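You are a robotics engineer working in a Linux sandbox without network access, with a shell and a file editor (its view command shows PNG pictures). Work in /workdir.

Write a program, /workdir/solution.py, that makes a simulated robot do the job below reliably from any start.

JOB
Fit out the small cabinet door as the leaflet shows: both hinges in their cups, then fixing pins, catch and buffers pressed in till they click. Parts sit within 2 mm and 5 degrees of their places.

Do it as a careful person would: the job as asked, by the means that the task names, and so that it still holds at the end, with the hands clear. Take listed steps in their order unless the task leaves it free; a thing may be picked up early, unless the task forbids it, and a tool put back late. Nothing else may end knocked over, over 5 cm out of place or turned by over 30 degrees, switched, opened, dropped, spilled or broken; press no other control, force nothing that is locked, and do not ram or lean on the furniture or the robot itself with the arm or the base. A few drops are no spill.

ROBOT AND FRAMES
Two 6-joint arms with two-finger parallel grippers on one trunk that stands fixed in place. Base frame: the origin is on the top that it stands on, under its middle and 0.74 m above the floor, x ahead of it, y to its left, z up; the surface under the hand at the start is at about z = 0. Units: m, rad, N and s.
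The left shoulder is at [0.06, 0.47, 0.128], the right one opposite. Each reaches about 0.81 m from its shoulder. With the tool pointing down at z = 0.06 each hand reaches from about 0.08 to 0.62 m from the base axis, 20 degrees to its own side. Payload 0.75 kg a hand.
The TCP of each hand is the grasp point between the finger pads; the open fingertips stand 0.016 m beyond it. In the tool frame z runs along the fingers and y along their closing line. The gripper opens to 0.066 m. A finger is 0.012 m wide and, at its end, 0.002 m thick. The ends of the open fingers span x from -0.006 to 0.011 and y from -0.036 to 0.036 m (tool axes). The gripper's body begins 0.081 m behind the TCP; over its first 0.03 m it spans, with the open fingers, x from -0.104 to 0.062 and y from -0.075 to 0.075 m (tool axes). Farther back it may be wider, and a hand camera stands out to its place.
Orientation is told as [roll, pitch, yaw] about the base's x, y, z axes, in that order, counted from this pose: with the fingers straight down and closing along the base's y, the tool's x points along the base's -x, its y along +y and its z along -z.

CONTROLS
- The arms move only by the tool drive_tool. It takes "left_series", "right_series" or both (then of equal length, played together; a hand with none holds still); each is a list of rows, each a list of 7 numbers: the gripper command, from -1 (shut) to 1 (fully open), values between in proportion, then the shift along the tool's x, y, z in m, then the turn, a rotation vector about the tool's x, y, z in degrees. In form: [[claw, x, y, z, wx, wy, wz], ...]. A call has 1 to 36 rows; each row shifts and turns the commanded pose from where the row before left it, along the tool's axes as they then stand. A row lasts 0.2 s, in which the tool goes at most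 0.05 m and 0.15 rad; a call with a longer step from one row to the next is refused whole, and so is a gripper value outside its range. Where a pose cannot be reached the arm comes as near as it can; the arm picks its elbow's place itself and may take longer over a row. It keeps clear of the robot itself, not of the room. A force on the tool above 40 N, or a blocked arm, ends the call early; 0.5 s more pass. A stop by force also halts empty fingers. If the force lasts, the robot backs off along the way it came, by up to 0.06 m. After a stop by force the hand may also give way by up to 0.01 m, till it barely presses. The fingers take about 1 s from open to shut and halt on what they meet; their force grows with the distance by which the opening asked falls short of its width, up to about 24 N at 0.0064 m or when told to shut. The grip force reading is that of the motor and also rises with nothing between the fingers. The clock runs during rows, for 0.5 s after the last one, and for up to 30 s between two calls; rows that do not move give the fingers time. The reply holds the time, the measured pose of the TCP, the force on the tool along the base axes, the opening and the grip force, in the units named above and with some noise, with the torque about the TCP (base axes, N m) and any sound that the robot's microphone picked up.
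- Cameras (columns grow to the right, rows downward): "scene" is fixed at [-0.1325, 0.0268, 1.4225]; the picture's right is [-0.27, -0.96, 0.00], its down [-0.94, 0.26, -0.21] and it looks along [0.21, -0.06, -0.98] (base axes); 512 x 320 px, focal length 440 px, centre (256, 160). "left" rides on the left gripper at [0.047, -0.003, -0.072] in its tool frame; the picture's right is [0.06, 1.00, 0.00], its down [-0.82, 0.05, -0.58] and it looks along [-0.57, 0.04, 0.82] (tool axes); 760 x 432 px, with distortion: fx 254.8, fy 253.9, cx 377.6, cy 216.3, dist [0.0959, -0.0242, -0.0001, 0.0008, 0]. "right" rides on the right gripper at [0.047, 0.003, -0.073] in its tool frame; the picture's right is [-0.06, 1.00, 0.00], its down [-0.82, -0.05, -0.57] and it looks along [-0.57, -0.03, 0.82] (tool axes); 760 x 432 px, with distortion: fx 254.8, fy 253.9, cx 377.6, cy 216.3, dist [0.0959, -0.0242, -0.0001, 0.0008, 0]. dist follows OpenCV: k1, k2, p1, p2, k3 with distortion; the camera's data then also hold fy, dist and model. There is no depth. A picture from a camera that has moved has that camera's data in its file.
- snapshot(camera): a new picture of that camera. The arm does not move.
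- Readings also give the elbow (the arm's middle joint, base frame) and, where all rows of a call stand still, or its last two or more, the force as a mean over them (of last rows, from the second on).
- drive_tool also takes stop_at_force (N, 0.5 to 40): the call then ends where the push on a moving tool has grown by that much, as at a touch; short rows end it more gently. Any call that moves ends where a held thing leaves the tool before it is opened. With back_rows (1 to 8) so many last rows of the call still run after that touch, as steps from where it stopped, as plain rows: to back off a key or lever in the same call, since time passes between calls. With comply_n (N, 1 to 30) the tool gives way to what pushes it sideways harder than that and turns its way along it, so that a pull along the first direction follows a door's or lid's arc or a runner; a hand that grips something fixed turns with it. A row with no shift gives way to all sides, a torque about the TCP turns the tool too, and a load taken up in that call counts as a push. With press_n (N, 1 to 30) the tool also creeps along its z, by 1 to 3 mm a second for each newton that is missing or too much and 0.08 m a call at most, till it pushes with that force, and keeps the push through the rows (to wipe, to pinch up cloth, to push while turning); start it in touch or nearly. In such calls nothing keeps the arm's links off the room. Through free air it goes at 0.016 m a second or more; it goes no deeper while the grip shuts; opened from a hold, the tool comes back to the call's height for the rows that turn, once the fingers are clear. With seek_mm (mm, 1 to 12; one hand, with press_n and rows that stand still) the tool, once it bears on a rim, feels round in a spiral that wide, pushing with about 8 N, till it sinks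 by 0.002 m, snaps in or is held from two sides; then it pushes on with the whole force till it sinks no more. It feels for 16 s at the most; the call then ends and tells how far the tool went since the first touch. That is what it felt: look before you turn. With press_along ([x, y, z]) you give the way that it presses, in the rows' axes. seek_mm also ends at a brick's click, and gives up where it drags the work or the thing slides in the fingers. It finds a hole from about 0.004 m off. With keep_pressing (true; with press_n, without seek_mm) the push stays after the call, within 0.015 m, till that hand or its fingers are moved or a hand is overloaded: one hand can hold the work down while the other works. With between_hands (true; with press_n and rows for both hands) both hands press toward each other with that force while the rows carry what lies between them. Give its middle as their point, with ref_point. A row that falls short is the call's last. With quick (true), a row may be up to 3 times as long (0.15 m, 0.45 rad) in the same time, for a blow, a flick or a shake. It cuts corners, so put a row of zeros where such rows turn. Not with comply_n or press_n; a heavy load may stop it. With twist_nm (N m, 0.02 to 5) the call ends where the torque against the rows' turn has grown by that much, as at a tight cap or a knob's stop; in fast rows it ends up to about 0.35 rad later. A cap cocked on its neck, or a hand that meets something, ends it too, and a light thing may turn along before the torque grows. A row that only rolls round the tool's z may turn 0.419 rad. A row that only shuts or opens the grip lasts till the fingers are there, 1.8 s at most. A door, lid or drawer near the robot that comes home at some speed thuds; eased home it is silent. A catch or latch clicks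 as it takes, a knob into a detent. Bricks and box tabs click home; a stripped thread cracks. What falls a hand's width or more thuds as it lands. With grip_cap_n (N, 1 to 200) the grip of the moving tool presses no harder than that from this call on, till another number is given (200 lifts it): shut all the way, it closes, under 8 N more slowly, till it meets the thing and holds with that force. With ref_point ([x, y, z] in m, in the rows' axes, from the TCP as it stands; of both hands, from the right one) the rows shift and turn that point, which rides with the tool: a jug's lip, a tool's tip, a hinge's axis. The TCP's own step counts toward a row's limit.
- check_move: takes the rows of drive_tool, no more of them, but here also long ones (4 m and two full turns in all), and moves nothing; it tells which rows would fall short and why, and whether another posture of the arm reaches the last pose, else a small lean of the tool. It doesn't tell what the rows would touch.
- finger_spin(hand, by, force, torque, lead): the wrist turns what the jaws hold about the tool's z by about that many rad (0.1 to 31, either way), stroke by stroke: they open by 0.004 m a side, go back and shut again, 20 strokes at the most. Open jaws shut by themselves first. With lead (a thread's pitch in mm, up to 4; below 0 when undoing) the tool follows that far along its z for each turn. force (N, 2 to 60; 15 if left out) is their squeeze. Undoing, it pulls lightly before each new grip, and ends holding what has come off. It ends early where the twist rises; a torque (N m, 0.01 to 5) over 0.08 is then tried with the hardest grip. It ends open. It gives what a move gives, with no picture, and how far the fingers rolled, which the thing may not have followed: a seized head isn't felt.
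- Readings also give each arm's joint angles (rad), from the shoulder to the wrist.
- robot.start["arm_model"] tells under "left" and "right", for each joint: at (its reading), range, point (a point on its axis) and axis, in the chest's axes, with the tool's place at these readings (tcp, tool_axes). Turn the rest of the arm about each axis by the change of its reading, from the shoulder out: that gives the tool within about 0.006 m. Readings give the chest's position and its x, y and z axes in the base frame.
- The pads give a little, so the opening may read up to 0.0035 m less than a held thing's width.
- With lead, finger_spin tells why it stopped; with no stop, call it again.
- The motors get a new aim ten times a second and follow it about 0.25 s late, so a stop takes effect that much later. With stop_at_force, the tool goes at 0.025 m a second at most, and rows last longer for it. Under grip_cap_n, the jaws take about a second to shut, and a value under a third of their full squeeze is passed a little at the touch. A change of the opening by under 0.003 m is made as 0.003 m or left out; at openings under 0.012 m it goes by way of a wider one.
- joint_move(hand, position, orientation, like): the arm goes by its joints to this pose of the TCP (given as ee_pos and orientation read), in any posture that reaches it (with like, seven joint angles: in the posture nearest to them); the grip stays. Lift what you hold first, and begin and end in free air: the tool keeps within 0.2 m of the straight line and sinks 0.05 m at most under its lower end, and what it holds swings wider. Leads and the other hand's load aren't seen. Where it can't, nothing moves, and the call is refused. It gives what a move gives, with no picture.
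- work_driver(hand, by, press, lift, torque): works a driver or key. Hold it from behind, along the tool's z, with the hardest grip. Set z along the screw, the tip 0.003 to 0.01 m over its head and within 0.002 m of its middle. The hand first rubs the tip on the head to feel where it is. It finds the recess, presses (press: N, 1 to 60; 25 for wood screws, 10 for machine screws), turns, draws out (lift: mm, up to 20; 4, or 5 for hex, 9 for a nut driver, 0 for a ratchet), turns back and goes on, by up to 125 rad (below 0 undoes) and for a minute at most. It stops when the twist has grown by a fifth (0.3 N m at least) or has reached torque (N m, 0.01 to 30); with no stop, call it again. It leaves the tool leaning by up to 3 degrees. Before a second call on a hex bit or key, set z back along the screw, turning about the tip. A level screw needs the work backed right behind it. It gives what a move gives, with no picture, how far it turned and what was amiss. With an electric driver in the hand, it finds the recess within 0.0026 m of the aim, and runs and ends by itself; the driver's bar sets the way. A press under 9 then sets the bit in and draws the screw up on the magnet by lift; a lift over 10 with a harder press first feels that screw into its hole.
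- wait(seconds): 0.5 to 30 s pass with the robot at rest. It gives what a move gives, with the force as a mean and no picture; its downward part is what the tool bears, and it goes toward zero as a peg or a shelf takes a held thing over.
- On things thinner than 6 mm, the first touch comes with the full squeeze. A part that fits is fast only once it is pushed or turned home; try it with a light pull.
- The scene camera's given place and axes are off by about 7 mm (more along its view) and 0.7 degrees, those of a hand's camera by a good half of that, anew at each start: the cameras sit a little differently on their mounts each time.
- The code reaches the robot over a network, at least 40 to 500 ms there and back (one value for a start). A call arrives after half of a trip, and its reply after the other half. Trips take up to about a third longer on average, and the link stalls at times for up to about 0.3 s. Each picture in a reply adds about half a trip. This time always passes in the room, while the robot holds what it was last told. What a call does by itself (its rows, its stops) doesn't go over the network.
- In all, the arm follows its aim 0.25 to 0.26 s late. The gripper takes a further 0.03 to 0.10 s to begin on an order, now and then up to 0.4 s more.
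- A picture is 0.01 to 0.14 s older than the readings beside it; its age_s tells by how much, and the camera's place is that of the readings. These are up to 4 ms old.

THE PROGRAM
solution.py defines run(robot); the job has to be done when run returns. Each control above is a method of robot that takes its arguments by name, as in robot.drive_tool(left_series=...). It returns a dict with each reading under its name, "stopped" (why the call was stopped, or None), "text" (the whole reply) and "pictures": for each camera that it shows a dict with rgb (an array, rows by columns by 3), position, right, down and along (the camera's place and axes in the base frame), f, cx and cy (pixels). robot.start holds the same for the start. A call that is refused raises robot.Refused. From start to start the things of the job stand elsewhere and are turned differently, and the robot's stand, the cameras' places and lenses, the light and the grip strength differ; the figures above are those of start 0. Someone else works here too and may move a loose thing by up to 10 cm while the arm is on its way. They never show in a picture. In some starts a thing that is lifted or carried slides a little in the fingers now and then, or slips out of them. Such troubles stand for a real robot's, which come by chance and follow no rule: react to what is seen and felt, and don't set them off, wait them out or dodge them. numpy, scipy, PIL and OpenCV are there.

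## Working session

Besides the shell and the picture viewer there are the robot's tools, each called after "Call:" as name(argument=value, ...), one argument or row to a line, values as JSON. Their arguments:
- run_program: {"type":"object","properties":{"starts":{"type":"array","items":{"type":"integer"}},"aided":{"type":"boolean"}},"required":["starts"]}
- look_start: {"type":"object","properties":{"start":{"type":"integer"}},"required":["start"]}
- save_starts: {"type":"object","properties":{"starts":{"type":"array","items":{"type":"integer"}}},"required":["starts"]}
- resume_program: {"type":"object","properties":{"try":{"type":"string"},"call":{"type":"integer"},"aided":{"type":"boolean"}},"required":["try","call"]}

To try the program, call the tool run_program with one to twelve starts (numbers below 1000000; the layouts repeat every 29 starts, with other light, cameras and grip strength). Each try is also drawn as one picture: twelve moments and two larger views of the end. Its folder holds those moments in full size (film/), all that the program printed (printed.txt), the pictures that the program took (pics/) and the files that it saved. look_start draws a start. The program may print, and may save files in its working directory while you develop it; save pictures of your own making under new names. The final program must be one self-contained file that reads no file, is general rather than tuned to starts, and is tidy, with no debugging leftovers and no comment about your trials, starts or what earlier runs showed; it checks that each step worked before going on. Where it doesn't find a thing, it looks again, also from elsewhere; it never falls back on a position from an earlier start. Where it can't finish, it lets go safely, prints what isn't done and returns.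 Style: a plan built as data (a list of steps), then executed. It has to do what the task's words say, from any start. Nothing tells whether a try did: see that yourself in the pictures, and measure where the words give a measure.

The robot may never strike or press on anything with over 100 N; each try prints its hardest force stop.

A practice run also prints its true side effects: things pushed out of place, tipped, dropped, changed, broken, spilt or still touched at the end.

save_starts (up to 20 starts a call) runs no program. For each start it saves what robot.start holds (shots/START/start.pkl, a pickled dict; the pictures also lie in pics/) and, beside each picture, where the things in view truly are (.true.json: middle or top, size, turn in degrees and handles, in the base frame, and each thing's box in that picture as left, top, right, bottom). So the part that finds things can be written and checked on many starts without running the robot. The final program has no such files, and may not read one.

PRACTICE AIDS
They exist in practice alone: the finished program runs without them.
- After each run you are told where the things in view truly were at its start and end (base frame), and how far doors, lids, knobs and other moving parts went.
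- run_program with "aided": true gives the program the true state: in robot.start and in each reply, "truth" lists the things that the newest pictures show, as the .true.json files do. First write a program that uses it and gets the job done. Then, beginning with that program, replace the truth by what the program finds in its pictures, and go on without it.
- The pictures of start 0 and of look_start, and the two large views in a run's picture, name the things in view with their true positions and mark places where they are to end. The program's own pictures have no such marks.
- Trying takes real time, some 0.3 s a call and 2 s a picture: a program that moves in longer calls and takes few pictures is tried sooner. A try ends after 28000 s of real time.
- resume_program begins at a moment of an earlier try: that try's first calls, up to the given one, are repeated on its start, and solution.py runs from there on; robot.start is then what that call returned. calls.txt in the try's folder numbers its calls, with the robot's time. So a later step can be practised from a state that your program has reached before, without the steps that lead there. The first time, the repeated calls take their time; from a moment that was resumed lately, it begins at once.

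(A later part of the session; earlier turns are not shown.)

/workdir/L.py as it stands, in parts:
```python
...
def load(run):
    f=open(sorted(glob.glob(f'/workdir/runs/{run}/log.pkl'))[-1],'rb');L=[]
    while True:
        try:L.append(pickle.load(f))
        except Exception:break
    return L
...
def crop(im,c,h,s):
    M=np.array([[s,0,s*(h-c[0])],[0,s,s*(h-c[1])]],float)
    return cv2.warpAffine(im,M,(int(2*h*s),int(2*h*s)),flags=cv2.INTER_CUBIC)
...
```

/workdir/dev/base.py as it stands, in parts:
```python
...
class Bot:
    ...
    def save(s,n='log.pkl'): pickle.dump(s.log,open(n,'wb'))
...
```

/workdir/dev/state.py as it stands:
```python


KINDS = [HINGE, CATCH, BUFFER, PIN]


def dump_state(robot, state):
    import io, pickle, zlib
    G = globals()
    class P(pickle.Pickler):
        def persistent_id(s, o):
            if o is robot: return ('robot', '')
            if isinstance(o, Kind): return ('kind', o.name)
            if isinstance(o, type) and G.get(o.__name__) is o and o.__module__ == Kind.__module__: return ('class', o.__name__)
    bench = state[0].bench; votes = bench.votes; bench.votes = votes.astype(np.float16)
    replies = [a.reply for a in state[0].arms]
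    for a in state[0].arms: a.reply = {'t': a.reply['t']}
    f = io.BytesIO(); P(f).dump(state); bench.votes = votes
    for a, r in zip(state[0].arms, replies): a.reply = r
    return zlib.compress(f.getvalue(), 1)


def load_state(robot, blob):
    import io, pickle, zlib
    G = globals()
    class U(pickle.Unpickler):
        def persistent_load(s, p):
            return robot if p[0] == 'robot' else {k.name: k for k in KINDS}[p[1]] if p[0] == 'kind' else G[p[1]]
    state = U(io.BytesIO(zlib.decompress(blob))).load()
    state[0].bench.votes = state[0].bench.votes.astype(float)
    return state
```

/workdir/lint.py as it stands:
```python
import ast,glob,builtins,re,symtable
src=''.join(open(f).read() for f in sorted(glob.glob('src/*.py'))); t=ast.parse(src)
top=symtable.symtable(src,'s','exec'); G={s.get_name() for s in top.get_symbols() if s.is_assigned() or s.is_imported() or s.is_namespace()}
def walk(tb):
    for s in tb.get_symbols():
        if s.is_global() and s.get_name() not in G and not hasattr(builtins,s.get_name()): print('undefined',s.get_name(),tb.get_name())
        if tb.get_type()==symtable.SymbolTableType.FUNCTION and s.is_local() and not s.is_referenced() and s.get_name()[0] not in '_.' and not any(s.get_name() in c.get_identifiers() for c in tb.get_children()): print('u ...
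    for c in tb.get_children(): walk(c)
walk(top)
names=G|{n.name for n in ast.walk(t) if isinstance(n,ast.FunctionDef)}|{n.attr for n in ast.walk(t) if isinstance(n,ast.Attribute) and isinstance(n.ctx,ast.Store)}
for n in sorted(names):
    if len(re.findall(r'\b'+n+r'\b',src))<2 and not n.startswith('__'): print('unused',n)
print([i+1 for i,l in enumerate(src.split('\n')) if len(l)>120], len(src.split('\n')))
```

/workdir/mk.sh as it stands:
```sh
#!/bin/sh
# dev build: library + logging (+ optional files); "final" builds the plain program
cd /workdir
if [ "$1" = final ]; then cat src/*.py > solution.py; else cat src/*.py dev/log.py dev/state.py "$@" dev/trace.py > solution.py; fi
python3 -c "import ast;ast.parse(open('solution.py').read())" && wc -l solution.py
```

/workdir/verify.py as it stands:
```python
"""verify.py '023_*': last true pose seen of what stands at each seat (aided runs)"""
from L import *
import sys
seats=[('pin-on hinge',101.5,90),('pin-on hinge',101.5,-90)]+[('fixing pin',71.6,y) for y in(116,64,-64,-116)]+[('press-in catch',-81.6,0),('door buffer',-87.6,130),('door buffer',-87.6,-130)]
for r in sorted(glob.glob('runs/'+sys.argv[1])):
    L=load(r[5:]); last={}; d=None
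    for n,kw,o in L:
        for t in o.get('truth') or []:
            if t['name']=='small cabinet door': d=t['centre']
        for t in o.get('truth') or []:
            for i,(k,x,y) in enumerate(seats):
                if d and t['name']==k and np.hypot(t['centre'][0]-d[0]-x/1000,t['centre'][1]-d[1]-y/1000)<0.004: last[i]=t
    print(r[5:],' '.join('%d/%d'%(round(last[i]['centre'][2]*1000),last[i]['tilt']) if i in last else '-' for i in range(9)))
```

Call:
run_program(
  starts=[21,50,79,108,49,5813],
  aided=true,
)

```text
start 21: the program ran to its end; ended at 1609 s after 991 calls; force stops 0; side effects: none; picture: runs/039_start21/film.png
truly, at the start (base frame, m): pin-on hinge middle [0.137, 0.291, 0.015], turned -116.0 degrees; pin-on hinge middle [0.407, 0.331, 0.015], turned 41.0 degrees; fixing pin middle [0.4, -0.241, 0.006], turned -153.0 degrees; door buffer middle [0.324, -0.198, 0.008], turned -136.0 degrees; door buffer middle [0.25, -0.218, 0.008], turned -15.0 degrees; press-in catch middle [0.348, -0.365, 0.008], turned -68.0 degrees; small cabinet door middle [0.28, 0.025, 0.009], turned -90.0 degrees; cabinet door leaflet middle [0.57, -0.026, 0.133], turned -91.0 degrees
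truly, at the end (base frame, m): pin-on hinge middle [0.382, 0.115, 0.022], turned -90.0 degrees; pin-on hinge middle [0.382, -0.065, 0.022], turned -90.0 degrees; fixing pin middle [0.352, -0.091, 0.019], turned -180.0 degrees; fixing pin middle [0.352, 0.141, 0.019], turned 133.0 degrees; fixing pin middle [0.352, -0.039, 0.02], turned 121.0 degrees; door buffer middle [0.193, 0.155, 0.019], turned -23.0 degrees; press-in catch middle [0.199, 0.025, 0.021], turned -90.0 degrees; small cabinet door middle [0.281, 0.025, 0.009], turned -90.0 degrees
fixing pin 4: the pin does not come to lie right
The door is fitted out.

start 50: the program ran to its end; ended at 1274 s after 898 calls; force stops 0; side effects: none; picture: runs/039_start50/film.png
truly, at the start (base frame, m): pin-on hinge middle [0.407, 0.331, 0.015], turned 41.0 degrees; fixing pin middle [0.216, -0.332, 0.006], turned -180.0 degrees; door buffer middle [0.324, -0.198, 0.008], turned -136.0 degrees; door buffer middle [0.25, -0.218, 0.008], turned -15.0 degrees; press-in catch middle [0.348, -0.365, 0.008], turned -68.0 degrees
truly, at the end (base frame, m): pin-on hinge middle [0.381, 0.115, 0.022], turned -90.0 degrees; pin-on hinge middle [0.381, -0.065, 0.022], turned -90.0 degrees; fixing pin middle [0.351, -0.039, 0.019], turned -42.0 degrees; fixing pin middle [0.351, 0.141, 0.019], turned 11.0 degrees; fixing pin middle [0.351, -0.091, 0.019], turned 150.0 degrees; door buffer middle [0.191, 0.155, 0.019], turned -6.0 degrees; press-in catch middle [0.197, 0.025, 0.021], turned -90.0 degrees; small cabinet door middle [0.279, 0.025, 0.009], turned -90.0 degrees
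fixing pin 3: the pin has moved
The door is fitted out.

start 79: the program ran to its end; ended at 1416 s after 872 calls; force stops 0; side effects: none; picture: runs/039_start79/film.png
truly, at the start (base frame, m): pin-on hinge middle [0.137, 0.291, 0.015], turned -116.0 degrees; pin-on hinge middle [0.407, 0.331, 0.015], turned 41.0 degrees; fixing pin middle [0.4, -0.241, 0.006], turned -153.0 degrees; door buffer middle [0.324, -0.198, 0.008], turned -136.0 degrees; door buffer middle [0.25, -0.218, 0.008], turned -15.0 degrees; press-in catch middle [0.348, -0.365, 0.008], turned -68.0 degrees; small cabinet door middle [0.28, 0.025, 0.009], turned -90.0 degrees; cabinet door leaflet middle [0.57, -0.026, 0.133], turned -91.0 degrees
truly, at the end (base frame, m): pin-on hinge middle [0.382, 0.115, 0.021], turned -90.0 degrees; pin-on hinge middle [0.382, -0.065, 0.022], turned -90.0 degrees; fixing pin middle [0.352, -0.091, 0.019], turned -120.0 degrees; fixing pin middle [0.352, 0.141, 0.02], turned 14.0 degrees; fixing pin middle [0.352, -0.039, 0.019], turned 71.0 degrees; door buffer middle [0.192, 0.155, 0.019], turned 30.0 degrees; door buffer middle [0.193, -0.105, 0.019], turned -17.0 degrees; press-in catch middle [0.199, 0.025, 0.021], turned -90.0 degrees; small cabinet door middle [0.281, 0.025, 0.009], turned -90.0 degrees
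The door is fitted out.

start 108: the program ran to its end; ended at 1356 s after 939 calls; force stops 0; side effects: none; picture: runs/039_start108/film.png
truly, at the start (base frame, m): pin-on hinge middle [0.137, 0.291, 0.015], turned -116.0 degrees; pin-on hinge middle [0.407, 0.331, 0.015], turned 41.0 degrees; fixing pin middle [0.4, -0.241, 0.006], turned -153.0 degrees; door buffer middle [0.324, -0.198, 0.008], turned -136.0 degrees; press-in catch middle [0.348, -0.365, 0.008], turned -68.0 degrees
truly, at the end (base frame, m): pin-on hinge middle [0.381, 0.115, 0.022], turned -90.0 degrees; pin-on hinge middle [0.382, -0.065, 0.021], turned -90.0 degrees; fixing pin middle [0.352, 0.141, 0.019], turned -2.0 degrees; fixing pin middle [0.352, -0.091, 0.019], turned 104.0 degrees; fixing pin middle [0.352, -0.039, 0.019], turned -91.0 degrees; door buffer middle [0.192, 0.155, 0.019], turned 38.0 degrees; press-in catch middle [0.198, 0.025, 0.021], turned -90.0 degrees; small cabinet door middle [0.28, 0.025, 0.009], turned -90.0 degrees
fixing pin 2: the pin has moved
fixing pin 3: the pin does not come to lie right
The door is fitted out.

start 49: the program ran to its end; ended at 1128 s after 875 calls; force stops 0; side effects: none; picture: runs/039_start49/film.png
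truly, at the start (base frame, m): pin-on hinge middle [0.117, 0.213, 0.015], turned -166.0 degrees; pin-on hinge middle [0.328, 0.259, 0.013], turned -38.0 degrees; fixing pin middle [0.399, -0.451, 0.006], turned 113.0 degrees; fixing pin middle [0.146, -0.1, 0.006], turned 128.0 degrees; fixing pin middle [0.439, -0.326, 0.006], turned 21.0 degrees; door buffer middle [0.445, -0.356, 0.008], turned -179.0 degrees; door buffer middle [0.208, -0.214, 0.008], turned 70.0 degrees; press-in catch middle [0.207, -0.45, 0.008], turned -174.0 degrees; fittings box leaflet middle [0.559, 0.82, 0.133], turned -90.0 degrees
truly, at the end (base frame, m): pin-on hinge middle [0.432, 0.066, 0.022], turned -90.0 degrees; pin-on hinge middle [0.432, -0.114, 0.022], turned -90.0 degrees; fixing pin middle [0.402, -0.088, 0.019], turned 86.0 degrees; fixing pin middle [0.402, 0.092, 0.019], turned 150.0 degrees; fixing pin middle [0.402, -0.14, 0.019], turned -31.0 degrees; fixing pin middle [0.402, 0.04, 0.019], turned -119.0 degrees; door buffer middle [0.243, -0.154, 0.019], turned -88.0 degrees; door buffer middle [0.243, 0.106, 0.019], turned -30.0 degrees; press-in catch middle [0.249, -0.024, 0.021], turned -90.0 degrees; small cabinet door middle [0.331, -0.024, 0.009], turned -90.0 degrees
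The door is fitted out.

start 5813: the program ran to its end; ended at 1358 s after 900 calls; force stops 0; side effects: none; picture: runs/039_start5813/film.png
truly, at the start (base frame, m): pin-on hinge middle [0.328, 0.251, 0.015], turned 95.0 degrees; pin-on hinge middle [0.435, 0.37, 0.015], turned -135.0 degrees; fixing pin middle [0.379, -0.32, 0.006], turned -134.0 degrees; fixing pin middle [0.113, -0.359, 0.006], turned 142.0 degrees; fixing pin middle [0.116, -0.139, 0.006], turned 112.0 degrees; fixing pin middle [0.159, -0.217, 0.006], turned 150.0 degrees; door buffer middle [0.153, -0.023, 0.008], turned 70.0 degrees; door buffer middle [0.149, -0.278, 0.008], turned -141.0 degrees; press-in catch middle [0.236, -0.28, 0.008], turned 48.0 degrees; small cabinet door middle [0.28, 0.025, 0.009], turned -90.0 degrees; cabinet door leaflet middle [0.532, -0.024, 0.133], turned -95.0 degrees
truly, at the end (base frame, m): pin-on hinge middle [0.382, 0.116, 0.022], turned -90.0 degrees; pin-on hinge middle [0.382, -0.064, 0.022], turned -91.0 degrees; fixing pin middle [0.352, 0.142, 0.019], turned -134.0 degrees; fixing pin middle [0.352, -0.038, 0.019], turned -119.0 degrees; fixing pin middle [0.352, -0.09, 0.019], turned -135.0 degrees; door buffer middle [0.192, 0.156, 0.019], turned 10.0 degrees; door buffer middle [0.193, -0.104, 0.019], turned -30.0 degrees; press-in catch middle [0.199, 0.026, 0.021], turned -90.0 degrees; small cabinet door middle [0.281, 0.026, 0.009], turned -90.0 degrees
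fixing pin 3: something keeps the fingers from the pin
The door is fitted out.
```

```bash
cd /workdir; python3 verify.py '039_*' | cut -c1-200; for s in 21 50 79 108 5813; do echo "== $s"; grep -n " drag(\|drag ->\|!! drag\|!! pick\|straddle\|stopped in" runs/039_start$s/trace.txt | cut -c1-150 | head -22; done
```

```text
039_start108 22/0 21/1 19/0 19/0 19/0 19/1 21/0 19/0 19/0
039_start21 22/0 22/0 19/0 19/0 20/1 19/0 21/0 19/0 19/0
039_start49 22/0 22/0 19/0 19/0 19/0 19/0 21/0 19/0 19/0
039_start50 22/0 22/0 19/0 19/0 19/0 19/1 21/0 19/0 19/0
039_start5813 22/0 22/0 19/0 19/0 19/0 19/0 21/0 19/0 19/0
039_start79 21/2 22/0 20/0 19/0 19/0 19/1 21/0 19/0 19/0
== 21
517: 581    964    drag(pin@[216.4 -330.1 6.0] m0.57 yaw-264 zx[1.0, 0.0, -0.0])
526: 594    996    drag -> pin@[237.6 -324.5 6.0] m0.57 yaw-264 zx[1.0, 0.0, -0.0] 
550: 601   1004    drag(pin@[216.5 -329.5 6.0] m0.49 yaw-259 zx[1.0, -0.0, -0.0])
559: 613   1029    drag -> pin@[237.8 -323.8 6.0] m0.49 yaw-259 zx[1.0, -0.0, -0.0] 
578: 620   1036    drag(pin@[226.9 -327.2 6.0] m0.73 yaw89 zx[1.0, -0.0, -0.0])
587: 632   1060    drag -> pin@[237.9 -308.1 6.0] m0.73 yaw89 zx[1.0, -0.0, -0.0] 
== 50
432: 471    676    !! pick the pin has moved
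469: 485    701    drag(pin@[214.5 -331.4 6.0] m0.45 yaw-266 zx[1.0, -0.0, 0.0])
478: 498    734    drag -> pin@[236.5 -331.4 6.0] m0.45 yaw-266 zx[1.0, -0.0, 0.0] 
== 79
512: 540    884    drag(pin@[215.3 -330.7 6.0] m0.70 yaw-264 zx[1.0, -0.0, -0.0])
518: 547    907      drive 4 False right[214.7 -341.2 34.3] w4.3 F[-0.2, 0.8, 2.5] ["stopped in row 3 (right hand): the force on the tool changed by a
519: 548    909      drive 3 False right[214.6 -341.4 34.2] w5.1 F[-1.6, -2.8, 9.9] ["stopped in row 2 (right hand): the force on the tool changed by 
525: 556    921    drag -> pin@[236.5 -325.0 6.0] m0.70 yaw-264 zx[1.0, -0.0, -0.0] 
== 108
331: 368    552    !! pick the pin has moved
453: 468    696    drag(pin@[217.7 -336.2 9.6] m0.59 yaw66 zx[0.26, 0.0, -0.96])
463: 479    717     drive 9 False right[219.1 -335.0 34.2] w8.4 F[-0.4, -1.7, 9.8] ["stopped in row 4 (right hand): the force on the tool changed by a
464: 481    719    drag -> pin@[239.0 -330.5 9.6] m0.59 yaw66 zx[0.26, 0.0, -0.96] 
486: 488    727    drag(pin@[216.8 -331.8 6.0] m0.70 yaw-268 zx[1.0, 0.0, 0.0])
495: 496    744    drag -> pin@[238.1 -326.1 6.0] m0.70 yaw-268 zx[1.0, 0.0, 0.0] 
516: 503    751    drag(pin@[223.6 -329.9 6.0] m0.68 yaw-268 zx[1.0, 0.0, 0.0])
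525: 514    766    drag -> pin@[239.2 -314.4 6.0] m0.68 yaw-268 zx[1.0, 0.0, 0.0] 
== 5813
437: 505    771    !! pick something keeps the fingers from the pin
```

```bash
cd /workdir && cat verify.py; ./mk.sh final && md5sum solution.py && cp solution.py /tmp/final_b.py && python3 lint.py | tail -1; awk 'length>120' solution.py | wc -l; sed -n 1,30p solution.py; grep -n -i "truth\|start 0\|debug\|trial\|open(" solution.py
```

```text
"""verify.py '023_*': last true pose seen of what stands at each seat (aided runs)"""
from L import *
import sys
seats=[('pin-on hinge',101.5,90),('pin-on hinge',101.5,-90)]+[('fixing pin',71.6,y) for y in(116,64,-64,-116)]+[('press-in catch',-81.6,0),('door buffer',-87.6,130),('door buffer',-87.6,-130)]
for r in sorted(glob.glob('runs/'+sys.argv[1])):
    L=load(r[5:]); last={}; d=None
    for n,kw,o in L:
        for t in o.get('truth') or []:
            if t['name']=='small cabinet door': d=t['centre']
        for t in o.get('truth') or []:
            for i,(k,x,y) in enumerate(seats):
                if d and t['name']==k and np.hypot(t['centre'][0]-d[0]-x/1000,t['centre'][1]-d[1]-y/1000)<0.004: last[i]=t
    print(r[5:],' '.join('%d/%d'%(round(last[i]['centre'][2]*1000),last[i]['tilt']) if i in last else '-' for i in range(9)))
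1967 solution.py
187aec11b8edeb061a50e2b4c04c5c65  solution.py
[] 1968
0
"""Fits out the small cabinet door: both hinges, then the fixing pins, the catch and the buffers.

The hands first calibrate themselves on the door and look over the table. Each step of the plan then takes a part,
lays it on the door so that it can be gripped for fitting, sets it into its hole and presses it home. A step counts
as done once its click was heard or, for a hinge, once it is felt and seen in its cup.
"""
import copy
import itertools
import re
from dataclasses import dataclass, replace
from functools import cache, cached_property

import cv2
import numpy as np
from scipy import ndimage
from scipy.spatial.transform import Rotation

MM = 1e-3
DEG = np.pi / 180
X, Y, UP = np.eye(3)


class Trouble(Exception):
    """A step did not work out; the caller may look again and retry."""


SETBACKS = (Trouble, ValueError, cv2.error)     # a picture that cannot be worked out is one, too


# ---------------------------------------------------------------- geometry
```

Call:
run_program(
  starts=[58000,58002,58004,58007,58009,58011,58013,58015,58018,58021,58024,58027],
)

```text
start 58000: the program ran to its end; ended at 1287 s after 859 calls; force stops 0; side effects: none; picture: runs/040_start58000/film.png
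truly, at the start (base frame, m): pin-on hinge middle [0.099, 0.229, 0.015], turned 80.0 degrees; pin-on hinge middle [0.344, 0.371, 0.015], turned -127.0 degrees; fixing pin middle [0.141, 0.072, 0.006], turned -77.0 degrees; fixing pin middle [0.183, -0.427, 0.006], turned -51.0 degrees; fixing pin middle [0.369, -0.393, 0.006], turned -56.0 degrees; fixing pin middle [0.282, -0.409, 0.006], turned -5.0 degrees; door buffer middle [0.374, -0.156, 0.008], turned 129.0 degrees; door buffer middle [0.123, -0.344, 0.008], turned 20.0 degrees; press-in catch middle [0.139, -0.1, 0.014], turned -159.0 degrees; small cabinet door middle [0.28, 0.025, 0.009], turned -90.0 degrees; cabinet door leaflet middle [0.563, 0.046, 0.133], turned -87.0 degrees
truly, at the end (base frame, m): pin-on hinge middle [0.381, -0.065, 0.022], turned -90.0 degrees; pin-on hinge middle [0.382, 0.114, 0.021], turned -90.0 degrees; fixing pin middle [0.352, 0.141, 0.02], turned 148.0 degrees; fixing pin middle [0.351, -0.04, 0.019], turned 137.0 degrees; fixing pin middle [0.351, -0.092, 0.019], turned -1.0 degrees; door buffer middle [0.192, -0.105, 0.019], turned 40.0 degrees; door buffer middle [0.192, 0.155, 0.019], turned 1.0 degrees; press-in catch middle [0.198, 0.025, 0.021], turned -90.0 degrees; small cabinet door middle [0.28, 0.025, 0.009], turned -90.0 degrees
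hinge 2: the hinge has moved
catch: the right arm cannot reach there
The door is fitted out.

start 58002: the program ran to its end; ended at 1396 s after 943 calls; force stops 0; side effects: none; picture: runs/040_start58002/film.png
truly, at the start (base frame, m): pin-on hinge middle [0.391, 0.201, 0.015], turned -42.0 degrees; pin-on hinge middle [0.079, 0.133, 0.015], turned -5.0 degrees; fixing pin middle [0.511, -0.336, 0.006], turned 24.0 degrees; door buffer middle [0.381, -0.355, 0.008], turned 36.0 degrees; press-in catch middle [0.169, -0.214, 0.008], turned 76.0 degrees; fittings box leaflet middle [0.559, 0.82, 0.133], turned -90.0 degrees
truly, at the end (base frame, m): pin-on hinge middle [0.431, -0.114, 0.022], turned -89.0 degrees; pin-on hinge middle [0.431, 0.065, 0.021], turned -90.0 degrees; fixing pin middle [0.401, 0.092, 0.02], turned -118.0 degrees; fixing pin middle [0.402, -0.089, 0.019], turned -179.0 degrees; fixing pin middle [0.402, -0.141, 0.019], turned -151.0 degrees; fixing pin middle [0.401, 0.04, 0.019], turned -59.0 degrees; door buffer middle [0.242, 0.105, 0.019], turned 28.0 degrees; door buffer middle [0.242, -0.155, 0.019], turned -14.0 degrees; press-in catch middle [0.248, -0.025, 0.021], turned -89.0 degrees; small cabinet door middle [0.33, -0.025, 0.009], turned -90.0 degrees
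hinge 1: the hinge has moved
The door is fitted out.

start 58004: the program ran to its end; ended at 1243 s after 930 calls; force stops 0; side effects: none; picture: runs/040_start58004/film.png
truly, at the start (base frame, m): pin-on hinge middle [0.382, 0.212, 0.015], turned 50.0 degrees; pin-on hinge middle [0.093, 0.226, 0.015], turned -35.0 degrees; fixing pin middle [0.202, -0.25, 0.006], turned 101.0 degrees; fixing pin middle [0.287, -0.376, 0.006], turned 93.0 degrees; fixing pin middle [0.072, -0.11, 0.006], turned -122.0 degrees; fixing pin middle [0.07, -0.227, 0.006], turned -64.0 degrees; door buffer middle [0.423, -0.337, 0.008], turned -16.0 degrees; door buffer middle [0.391, -0.436, 0.008], turned -87.0 degrees; press-in catch middle [0.38, -0.268, 0.008], turned 85.0 degrees; fittings box leaflet middle [0.559, 0.82, 0.133], turned -90.0 degrees; small cabinet door middle [0.33, -0.025, 0.009], turned -90.0 degrees; cabinet door leaflet middle [0.587, -0.093, 0.133], turned -84.0 degrees
truly, at the end (base frame, m): pin-on hinge middle [0.431, -0.114, 0.022], turned -90.0 degrees; pin-on hinge middle [0.431, 0.065, 0.022], turned -90.0 degrees; fixing pin middle [0.401, -0.089, 0.019], turned 151.0 degrees; fixing pin middle [0.402, -0.14, 0.019], turned 168.0 degrees; fixing pin middle [0.401, 0.092, 0.019], turned 139.0 degrees; fixing pin middle [0.401, 0.04, 0.02], turned 146.0 degrees; door buffer middle [0.242, -0.155, 0.019], turned -16.0 degrees; door buffer middle [0.241, 0.105, 0.019], turned 31.0 degrees; press-in catch middle [0.248, -0.025, 0.021], turned -90.0 degrees; small cabinet door middle [0.33, -0.025, 0.009], turned -90.0 degrees; cabinet door leaflet middle [0.587, -0.093, 0.133], turned -84.0 degrees
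hinge 1: the hinge has moved
The door is fitted out.

start 58007: the program ran to its end; ended at 1478 s after 960 calls; force stops 0; side effects: none; picture: runs/040_start58007/film.png
truly, at the start (base frame, m): pin-on hinge middle [0.292, 0.204, 0.016], turned 146.0 degrees; pin-on hinge middle [0.149, 0.344, 0.015], turned -70.0 degrees; fixing pin middle [0.281, -0.325, 0.006], turned 164.0 degrees; fixing pin middle [0.205, -0.44, 0.006], turned 115.0 degrees; fixing pin middle [0.395, -0.42, 0.006], turned 16.0 degrees; door buffer middle [0.214, -0.315, 0.008], turned 134.0 degrees; door buffer middle [0.154, -0.379, 0.008], turned 6.0 degrees; press-in catch middle [0.162, -0.133, 0.008], turned 176.0 degrees; fittings box leaflet middle [0.559, 0.82, 0.133], turned -90.0 degrees
truly, at the end (base frame, m): pin-on hinge middle [0.431, 0.065, 0.021], turned -89.0 degrees; pin-on hinge middle [0.432, -0.115, 0.022], turned -90.0 degrees; fixing pin middle [0.402, -0.141, 0.019], turned 177.0 degrees; fixing pin middle [0.402, -0.089, 0.019], turned 151.0 degrees; fixing pin middle [0.401, 0.039, 0.019], turned -120.0 degrees; fixing pin middle [0.401, 0.091, 0.019], turned -165.0 degrees; door buffer middle [0.242, 0.104, 0.019], turned -1.0 degrees; door buffer middle [0.243, -0.156, 0.019], turned -45.0 degrees; press-in catch middle [0.248, -0.026, 0.021], turned -90.0 degrees; cabinet door leaflet middle [0.563, -0.081, 0.133], turned -93.0 degrees; small cabinet door middle [0.33, -0.025, 0.009], turned -90.0 degrees
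hinge 2: the hinge has moved
The door is fitted out.

start 58009: the program ran to its end; ended at 1218 s after 831 calls; force stops 0; side effects: none; picture: runs/040_start58009/film.png
truly, at the start (base frame, m): pin-on hinge middle [0.141, 0.332, 0.015], turned 66.0 degrees; pin-on hinge middle [0.411, 0.213, 0.015], turned -100.0 degrees; fixing pin middle [0.325, -0.403, 0.006], turned 8.0 degrees; door buffer middle [0.334, -0.29, 0.008], turned -99.0 degrees; press-in catch middle [0.236, -0.26, 0.008], turned -5.0 degrees; fittings box leaflet middle [0.509, 0.77, 0.133], turned -90.0 degrees; small cabinet door middle [0.28, -0.075, 0.009], turned -90.0 degrees; cabinet door leaflet middle [0.534, -0.07, 0.133], turned -99.0 degrees
truly, at the end (base frame, m): pin-on hinge middle [0.382, -0.165, 0.022], turned -90.0 degrees; pin-on hinge middle [0.382, 0.015, 0.022], turned -90.0 degrees; fixing pin middle [0.352, -0.011, 0.019], turned -138.0 degrees; fixing pin middle [0.352, -0.191, 0.019], turned -145.0 degrees; fixing pin middle [0.352, 0.041, 0.02], turned -152.0 degrees; fixing pin middle [0.352, -0.139, 0.019], turned -151.0 degrees; door buffer middle [0.193, 0.055, 0.019], turned 32.0 degrees; press-in catch middle [0.198, -0.075, 0.021], turned -90.0 degrees; small cabinet door middle [0.28, -0.075, 0.009], turned -90.0 degrees; cabinet door leaflet middle [0.534, -0.07, 0.133], turned -99.0 degrees
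The door is fitted out.

start 58011: the program ran to its end; ended at 1617 s after 1093 calls; force stops 1, the hardest at 40 N; side effects: none; picture: runs/040_start58011/film.png
truly, at the start (base frame, m): pin-on hinge middle [0.233, 0.358, 0.015], turned -57.0 degrees; pin-on hinge middle [0.109, 0.13, 0.015], turned 172.0 degrees; fixing pin middle [0.38, -0.204, 0.006], turned 35.0 degrees; fixing pin middle [0.429, -0.294, 0.006], turned -70.0 degrees; fixing pin middle [0.376, -0.347, 0.006], turned 175.0 degrees; fixing pin middle [0.378, -0.312, 0.006], turned -162.0 degrees; door buffer middle [0.276, -0.453, 0.007], turned 0.0 degrees; door buffer middle [0.208, -0.479, 0.008], turned -90.0 degrees; press-in catch middle [0.204, -0.421, 0.008], turned 88.0 degrees; cabinet door leaflet middle [0.584, -0.088, 0.133], turned -82.0 degrees; fittings box leaflet middle [0.559, 0.82, 0.133], turned -90.0 degrees; small cabinet door middle [0.33, -0.025, 0.009], turned -90.0 degrees
truly, at the end (base frame, m): pin-on hinge middle [0.431, 0.066, 0.022], turned -90.0 degrees; pin-on hinge middle [0.432, -0.114, 0.021], turned -89.0 degrees; fixing pin middle [0.401, 0.039, 0.019], turned -88.0 degrees; fixing pin middle [0.402, -0.141, 0.02], turned 148.0 degrees; fixing pin middle [0.402, -0.089, 0.019], turned 150.0 degrees; fixing pin middle [0.401, 0.092, 0.019], turned -165.0 degrees; door buffer middle [0.242, -0.155, 0.019], turned 122.0 degrees; door buffer middle [0.242, 0.105, 0.019], turned -13.0 degrees; press-in catch middle [0.248, -0.025, 0.021], turned -89.0 degrees; small cabinet door middle [0.33, -0.025, 0.009], turned -90.0 degrees; cabinet door leaflet middle [0.584, -0.088, 0.133], turned -82.0 degrees
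hinge 1: the hinge has moved
hinge 2: the left arm was stopped on its way
the hinge slipped out of the fingers
catch: the catch does not stand in its hole
The door is fitted out.

start 58013: the program ran to its end; ended at 1414 s after 890 calls; force stops 1, the hardest at 40 N; side effects: none; picture: runs/040_start58013/film.png
truly, at the start (base frame, m): pin-on hinge middle [0.328, 0.251, 0.015], turned 95.0 degrees; pin-on hinge middle [0.435, 0.37, 0.015], turned -135.0 degrees; fixing pin middle [0.379, -0.32, 0.006], turned -134.0 degrees; press-in catch middle [0.236, -0.28, 0.008], turned 48.0 degrees; small cabinet door middle [0.28, 0.025, 0.009], turned -90.0 degrees; cabinet door leaflet middle [0.532, -0.024, 0.133], turned -95.0 degrees
truly, at the end (base frame, m): pin-on hinge middle [0.382, 0.116, 0.021], turned -90.0 degrees; pin-on hinge middle [0.382, -0.064, 0.022], turned -90.0 degrees; fixing pin middle [0.352, -0.09, 0.019], turned -178.0 degrees; fixing pin middle [0.352, -0.038, 0.019], turned -118.0 degrees; door buffer middle [0.193, 0.156, 0.019], turned 55.0 degrees; door buffer middle [0.193, -0.104, 0.019], turned 29.0 degrees; press-in catch middle [0.199, 0.026, 0.021], turned -90.0 degrees; small cabinet door middle [0.281, 0.026, 0.009], turned -90.0 degrees
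fixing pin 3: the fingers did not close on the pin as they should
The door is fitted out.

start 58015: the program ran to its end; ended at 1197 s after 839 calls; force stops 0; side effects: none; picture: runs/040_start58015/film.png
truly, at the start (base frame, m): pin-on hinge middle [0.446, 0.291, 0.015], turned -76.0 degrees; pin-on hinge middle [0.23, 0.444, 0.013], turned 57.0 degrees; fixing pin middle [0.374, -0.236, 0.006], turned -31.0 degrees; fixing pin middle [0.266, -0.464, 0.006], turned 42.0 degrees; fixing pin middle [0.366, -0.393, 0.006], turned 100.0 degrees; door buffer middle [0.414, -0.356, 0.008], turned 31.0 degrees; door buffer middle [0.192, -0.009, 0.008], turned -136.0 degrees; press-in catch middle [0.418, -0.29, 0.008], turned 97.0 degrees; small cabinet door middle [0.33, -0.025, 0.009], turned -90.0 degrees; cabinet door leaflet middle [0.613, -0.055, 0.133], turned -93.0 degrees
truly, at the end (base frame, m): pin-on hinge middle [0.431, 0.065, 0.022], turned -90.0 degrees; pin-on hinge middle [0.432, -0.115, 0.022], turned -90.0 degrees; fixing pin middle [0.401, 0.039, 0.019], turned -148.0 degrees; fixing pin middle [0.402, -0.089, 0.019], turned 149.0 degrees; fixing pin middle [0.401, 0.091, 0.019], turned -20.0 degrees; fixing pin middle [0.402, -0.141, 0.019], turned -16.0 degrees; door buffer middle [0.243, -0.155, 0.019], turned 44.0 degrees; press-in catch middle [0.248, -0.025, 0.021], turned -90.0 degrees; small cabinet door middle [0.33, -0.025, 0.009], turned -90.0 degrees
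The door is fitted out.

start 58018: the program ran to its end; ended at 1501 s after 868 calls; force stops 0; side effects: none; picture: runs/040_start58018/film.png
truly, at the start (base frame, m): pin-on hinge middle [0.145, 0.232, 0.015], turned -88.0 degrees; pin-on hinge middle [0.364, 0.278, 0.015], turned 18.0 degrees; fixing pin middle [0.376, -0.178, 0.006], turned -96.0 degrees; fixing pin middle [0.41, -0.19, 0.006], turned 109.0 degrees; door buffer middle [0.302, -0.386, 0.008], turned -142.0 degrees; door buffer middle [0.361, -0.326, 0.008], turned 66.0 degrees; press-in catch middle [0.267, -0.17, 0.008], turned -34.0 degrees; small cabinet door middle [0.33, 0.025, 0.009], turned -90.0 degrees; cabinet door leaflet middle [0.555, 0.111, 0.133], turned -90.0 degrees
truly, at the end (base frame, m): pin-on hinge middle [0.431, -0.065, 0.022], turned -90.0 degrees; pin-on hinge middle [0.431, 0.115, 0.021], turned -90.0 degrees; fixing pin middle [0.402, -0.039, 0.019], turned 150.0 degrees; fixing pin middle [0.402, -0.091, 0.019], turned 127.0 degrees; fixing pin middle [0.401, 0.089, 0.019], turned -132.0 degrees; door buffer middle [0.242, 0.155, 0.019], turned -47.0 degrees; door buffer middle [0.242, -0.105, 0.019], turned -63.0 degrees; press-in catch middle [0.248, 0.025, 0.021], turned -90.0 degrees; cabinet door leaflet middle [0.556, 0.111, 0.133], turned -90.0 degrees; small cabinet door middle [0.33, 0.025, 0.009], turned -90.0 degrees
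The door is fitted out.

start 58021: the program ran to its end; ended at 1505 s after 889 calls; force stops 0; side effects: none; picture: runs/040_start58021/film.png
truly, at the start (base frame, m): pin-on hinge middle [0.137, 0.291, 0.015], turned -116.0 degrees; pin-on hinge middle [0.407, 0.331, 0.015], turned 41.0 degrees; fixing pin middle [0.216, -0.332, 0.006], turned -180.0 degrees; fixing pin middle [0.4, -0.241, 0.006], turned -153.0 degrees; door buffer middle [0.324, -0.198, 0.008], turned -136.0 degrees; door buffer middle [0.25, -0.218, 0.008], turned -15.0 degrees; press-in catch middle [0.348, -0.365, 0.008], turned -68.0 degrees; fittings box leaflet middle [0.508, 0.87, 0.133], turned -90.0 degrees
truly, at the end (base frame, m): pin-on hinge middle [0.381, 0.115, 0.022], turned -90.0 degrees; pin-on hinge middle [0.382, -0.065, 0.022], turned -90.0 degrees; fixing pin middle [0.352, -0.091, 0.019], turned -75.0 degrees; fixing pin middle [0.352, -0.039, 0.019], turned 90.0 degrees; door buffer middle [0.192, 0.155, 0.019], turned 45.0 degrees; press-in catch middle [0.198, 0.025, 0.021], turned -89.0 degrees; small cabinet door middle [0.28, 0.025, 0.009], turned -90.0 degrees
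hinge 2: the hinge has moved
The door is fitted out.

start 58024: the program ran to its end; ended at 1101 s after 809 calls; force stops 1, the hardest at 42 N; side effects: none; picture: runs/040_start58024/film.png
truly, at the start (base frame, m): pin-on hinge middle [0.413, 0.203, 0.015], turned -164.0 degrees; pin-on hinge middle [0.186, 0.371, 0.015], turned 116.0 degrees; fixing pin middle [0.332, -0.204, 0.006], turned -22.0 degrees; fixing pin middle [0.142, -0.35, 0.006], turned -164.0 degrees; door buffer middle [0.368, -0.24, 0.008], turned -52.0 degrees; door buffer middle [0.194, -0.059, 0.008], turned 129.0 degrees; press-in catch middle [0.325, -0.462, 0.008], turned 147.0 degrees; small cabinet door middle [0.33, -0.025, 0.009], turned -90.0 degrees; cabinet door leaflet middle [0.589, 0.04, 0.133], turned -88.0 degrees
truly, at the end (base frame, m): pin-on hinge middle [0.431, 0.065, 0.021], turned -90.0 degrees; pin-on hinge middle [0.432, -0.115, 0.021], turned -91.0 degrees; fixing pin middle [0.397, 0.09, 0.025], turned -100.0 degrees; fixing pin middle [0.142, -0.35, 0.006], turned -164.0 degrees; door buffer middle [0.368, -0.24, 0.008], turned -52.0 degrees; door buffer middle [0.194, -0.059, 0.008], turned 129.0 degrees; press-in catch middle [0.325, -0.462, 0.008], turned 147.0 degrees; small cabinet door middle [0.33, -0.025, 0.009], turned -90.0 degrees
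fixing pin 1: the pin slipped out of the fingers
fixing pin 1: the pin does not stand in its hole
fixing pin 1: the pin does not stand in its hole
fixing pin 1: the pin has not gone home
fixing pin 1: the pin has not gone home
fixing pin 1: the pin does not stand in its hole
fixing pin 1: the pin has not gone home
fixing pin 1: the pin has not gone home
fixing pin 1: the pin does not stand in its hole
fixing pin 1: the pin has not gone home
fixing pin 1: the pin has not gone home
fixing pin 1: the pin has not gone home
Not done: fixing pin 1, fixing pin 2, fixing pin 3, fixing pin 4, catch, buffer 1, buffer 2

start 58027: the program ran to its end; ended at 1357 s after 837 calls; force stops 0; side effects: none; picture: runs/040_start58027/film.png
truly, at the start (base frame, m): pin-on hinge middle [0.048, 0.13, 0.015], turned 24.0 degrees; fixing pin middle [0.331, -0.19, 0.006], turned -109.0 degrees; fixing pin middle [0.235, -0.27, 0.006], turned -24.0 degrees; small cabinet door middle [0.28, 0.025, 0.009], turned -90.0 degrees; cabinet door leaflet middle [0.533, -0.013, 0.133], turned -81.0 degrees
truly, at the end (base frame, m): pin-on hinge middle [0.382, 0.115, 0.022], turned -90.0 degrees; pin-on hinge middle [0.382, -0.065, 0.022], turned -90.0 degrees; fixing pin middle [0.352, -0.091, 0.019], turned -71.0 degrees; fixing pin middle [0.352, -0.039, 0.019], turned 178.0 degrees; door buffer middle [0.192, 0.155, 0.019], turned 30.0 degrees; door buffer middle [0.192, -0.105, 0.019], turned 14.0 degrees; press-in catch middle [0.198, 0.025, 0.021], turned -90.0 degrees; small cabinet door middle [0.28, 0.025, 0.009], turned -90.0 degrees
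The door is fitted out.
```

View /workdir/runs/040_start58024/film.png

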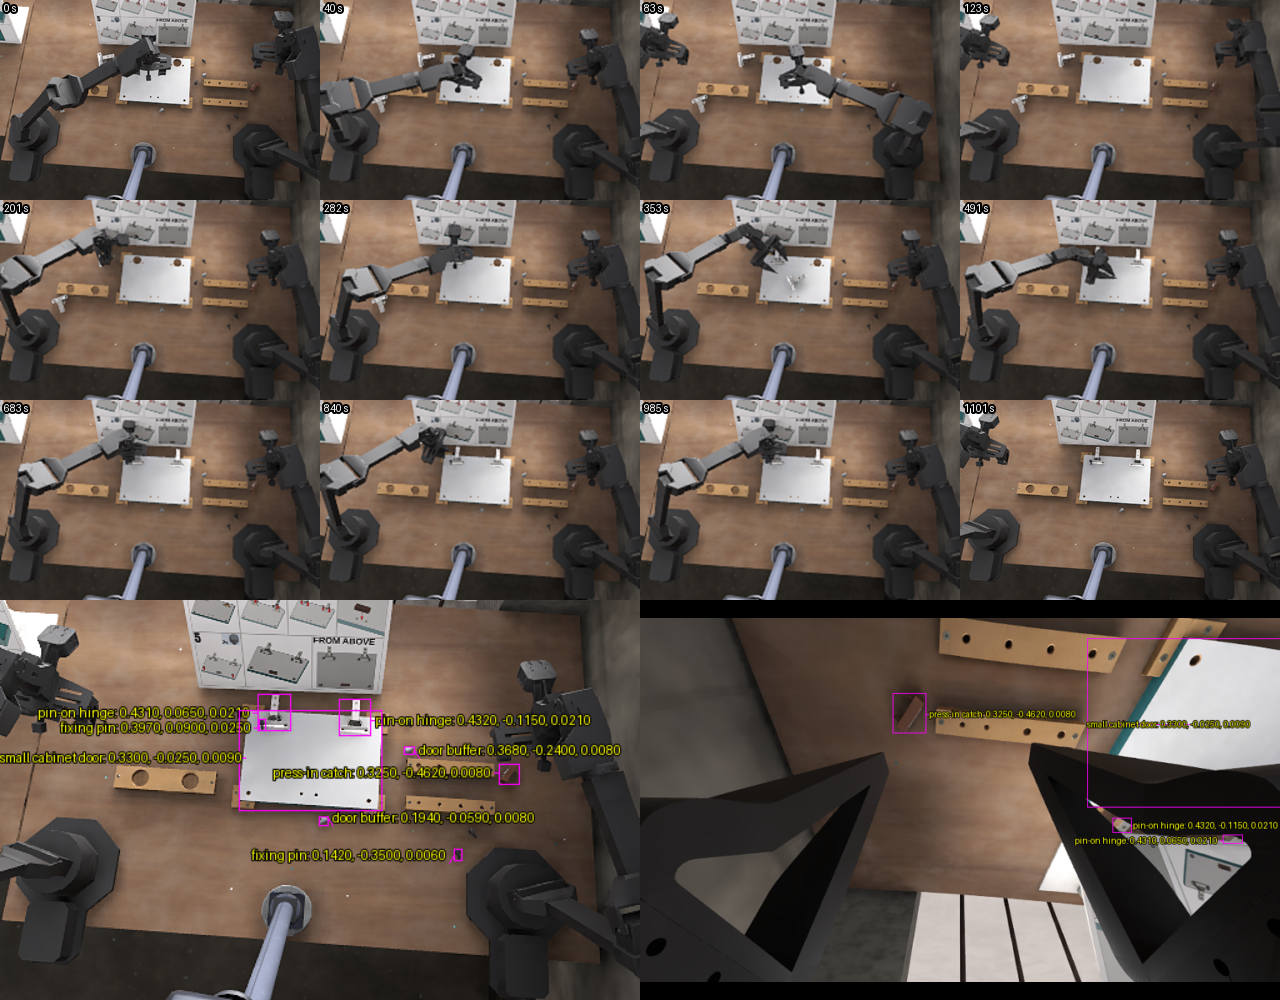

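```bash
cd /workdir && ls runs/040_start58024 runs/040_start58024/pics | head -20; ls runs/040_start58024/pics | wc -l; sed -n 1,3p runs/040_start58024/calls.txt | cut -c1-200; grep -n "snapshot" runs/040_start58024/calls.txt | awk -F: '{print $2}' | awk '{printf "%s ", $1}' | cut -c1-900; cat an50.py
```

```text
runs/040_start58024:
calls.txt
film
film.png
pics
printed.txt
solution.py

runs/040_start58024/pics:
000_left.json
000_left.png
000_right.json
000_right.png
000_scene.json
000_scene.png
005_left.json
005_left.png
006_left.json
006_left.png
009_left.json
270
1 3.6 s drive_tool
2 5.0 s drive_tool
3 7.2 s drive_tool
4 5 7 9 11 13 15 17 20 23 24 26 28 30 32 34 36 39 43 46 49 52 55 58 61 64 67 70 73 78 81 84 88 92 95 98 101 104 107 110 116 119 123 134 145 149 154 163 172 181 183 195 198 201 207 216 226 229 235 246 251 261 263 275 280 286 289 293 303 313 319 330 335 352 355 359 364 366 397 400 406 409 412 416 418 442 445 451 454 457 461 463 484 487 494 496 512 515 522 524 550 553 559 562 565 569 571 601 604 612 614 640 643 650 652 694 697 703 706 709 713 715 735 738 746 748 772 775 783 785 803 806 
"""crops of hinge 1 with its pins and of both buffers, from the last hand pictures that show them"""
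import sys,glob,json,numpy as np
from PIL import Image,ImageDraw
def proj(c,p):
    d=np.array(p)-c['position']; z=d@c['along']; x=d@c['right']/z; y=d@c['down']/z; r=x*x+y*y
    g=1+r*(c['dist'][0]+r*c['dist'][1]); return np.array([x*g*c['f']+c['cx'],y*g*c['fy']+c['cy']]),z
rows=[]
for run in sys.argv[1:]:
    pics=sorted(glob.glob(f'runs/{run}/pics/*_[lr]*.json'),key=lambda f:int(f.split('/')[-1].split('_')[0]))
    row=Image.new('RGB',(1280,200))
    for k,(name,p,n0) in enumerate([('hinge 1',(0.36,0.115,0.02),0.72),('hinge 1',(0.36,0.115,0.02),0.85),('buffer 2',(0.192,-0.105,0.02),0.95)]):
        best=None
        for f in pics[int(n0*len(pics)):]:
            c=json.load(open(f)); px,z=proj(c,p)
            if z>0.03 and 90<px[0]<670 and 45<px[1]<260:
                s=z+ (0.1 if abs(px[0]-378)<140 and px[1]>190 else 0)
                if best is None or s<best[0]: best=(s,f,px)
        if best:
            _,f,px=best; im=Image.open(f[:-4]+'png').crop((px[0]-106,px[1]-50,px[0]+106,px[1]+50)).resize((424,200),Image.LANCZOS)
            ImageDraw.Draw(im).text((3,3),f"{run} {name} {f.split('/')[-1][:-5]}",fill=(255,255,0)); row.paste(im,(426*k,0))
    rows.append(row)
m=Image.new('RGB',(1280,200*len(rows)))
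for i,r in enumerate(rows): m.paste(r,(0,200*i))
m.save('v/m.png')
```

```bash
cd /workdir && cat > an53.py <<'E'
"""an53.py run x y z first last: crops about a point from the hand pictures"""
import sys,glob,json,numpy as np
from PIL import Image,ImageDraw
def proj(c,p):
    d=np.array(p)-c['position']; z=d@c['along']; x=d@c['right']/z; y=d@c['down']/z; r=x*x+y*y
    g=1+r*(c['dist'][0]+r*c['dist'][1]); return np.array([x*g*c['f']+c['cx'],y*g*c['fy']+c['cy']]),z
run=sys.argv[1]; p=list(map(float,sys.argv[2:5])); a,b=map(int,sys.argv[5:7])
num=lambda f:int(f.split('/')[-1].split('_')[0])
T=[]
for f in sorted(glob.glob(f'runs/{run}/pics/*_[lr]*.json'),key=num):
    if not a<=num(f)<=b: continue
    c=json.load(open(f)); px,z=proj(c,p)
    if z>0.03 and 30<px[0]<730 and 10<px[1]<400:
        im=Image.open(f[:-4]+'png').crop((px[0]-64,px[1]-50,px[0]+64,px[1]+50)).resize((256,200),Image.LANCZOS)
        ImageDraw.Draw(im).text((3,3),f.split('/')[-1][:-5],fill=(255,0,0)); T.append(im)
T=T[:25]; m=Image.new('RGB',(1280,200*((len(T)+4)//5)))
for i,t in enumerate(T): m.paste(t,(256*(i%5),200*(i//5)))
m.save('v/m.png'); print(len(T))
E
python3 an53.py 040_start58024 0.401 0.091 0.028 345 500; ls runs/040_start58024/pics | grep png | sed 's/.png//' | tr '\n' ' ' | cut -c700-1800; sed -n '345,372p' runs/040_start58024/calls.txt | tr '\n' ';'
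```

```text
19
370_left 375_left 393_left 396_left 400_left 406_left 408_left 440_left 443_left 449_left 452_left 456_left 460_left 462_left 487_left 490_left 496_left 499_left 502_left 506_left 508_left 530_left 533_left 540_left 542_left 559_left 562_left 569_left 571_left 598_left 601_left 607_left 610_left 614_left 618_left 620_left 651_left 654_left 662_left 664_left 691_left 694_left 701_left 703_left 746_left 749_left 755_left 758_left 761_left 765_left 767_left 788_left 791_left 799_left 801_left 826_left 829_left 837_left 839_left 857_left 861_left 
345 514.1 s drive_tool;346 515.1 s drive_tool;347 515.3 s check_move;348 522.3 s drive_tool;349 522.8 s check_move;350 526.6 s drive_tool;351 528.6 s drive_tool;352 528.7 s snapshot;353 529.2 s check_move;354 530.9 s drive_tool;355 531.0 s snapshot;356 531.7 s check_move;357 539.5 s drive_tool;358 544.3 s drive_tool;359 544.4 s snapshot;360 546.3 s drive_tool;361 546.4 s check_move;362 554.2 s drive_tool;363 555.6 s drive_tool;364 555.7 s snapshot;365 556.8 s drive_tool;366 556.9 s snapshot;367 558.2 s drive_tool;368 559.5 s drive_tool;369 560.7 s drive_tool;370 561.9 s drive_tool;371 563.1 s drive_tool;372 564.3 s drive_tool;
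```

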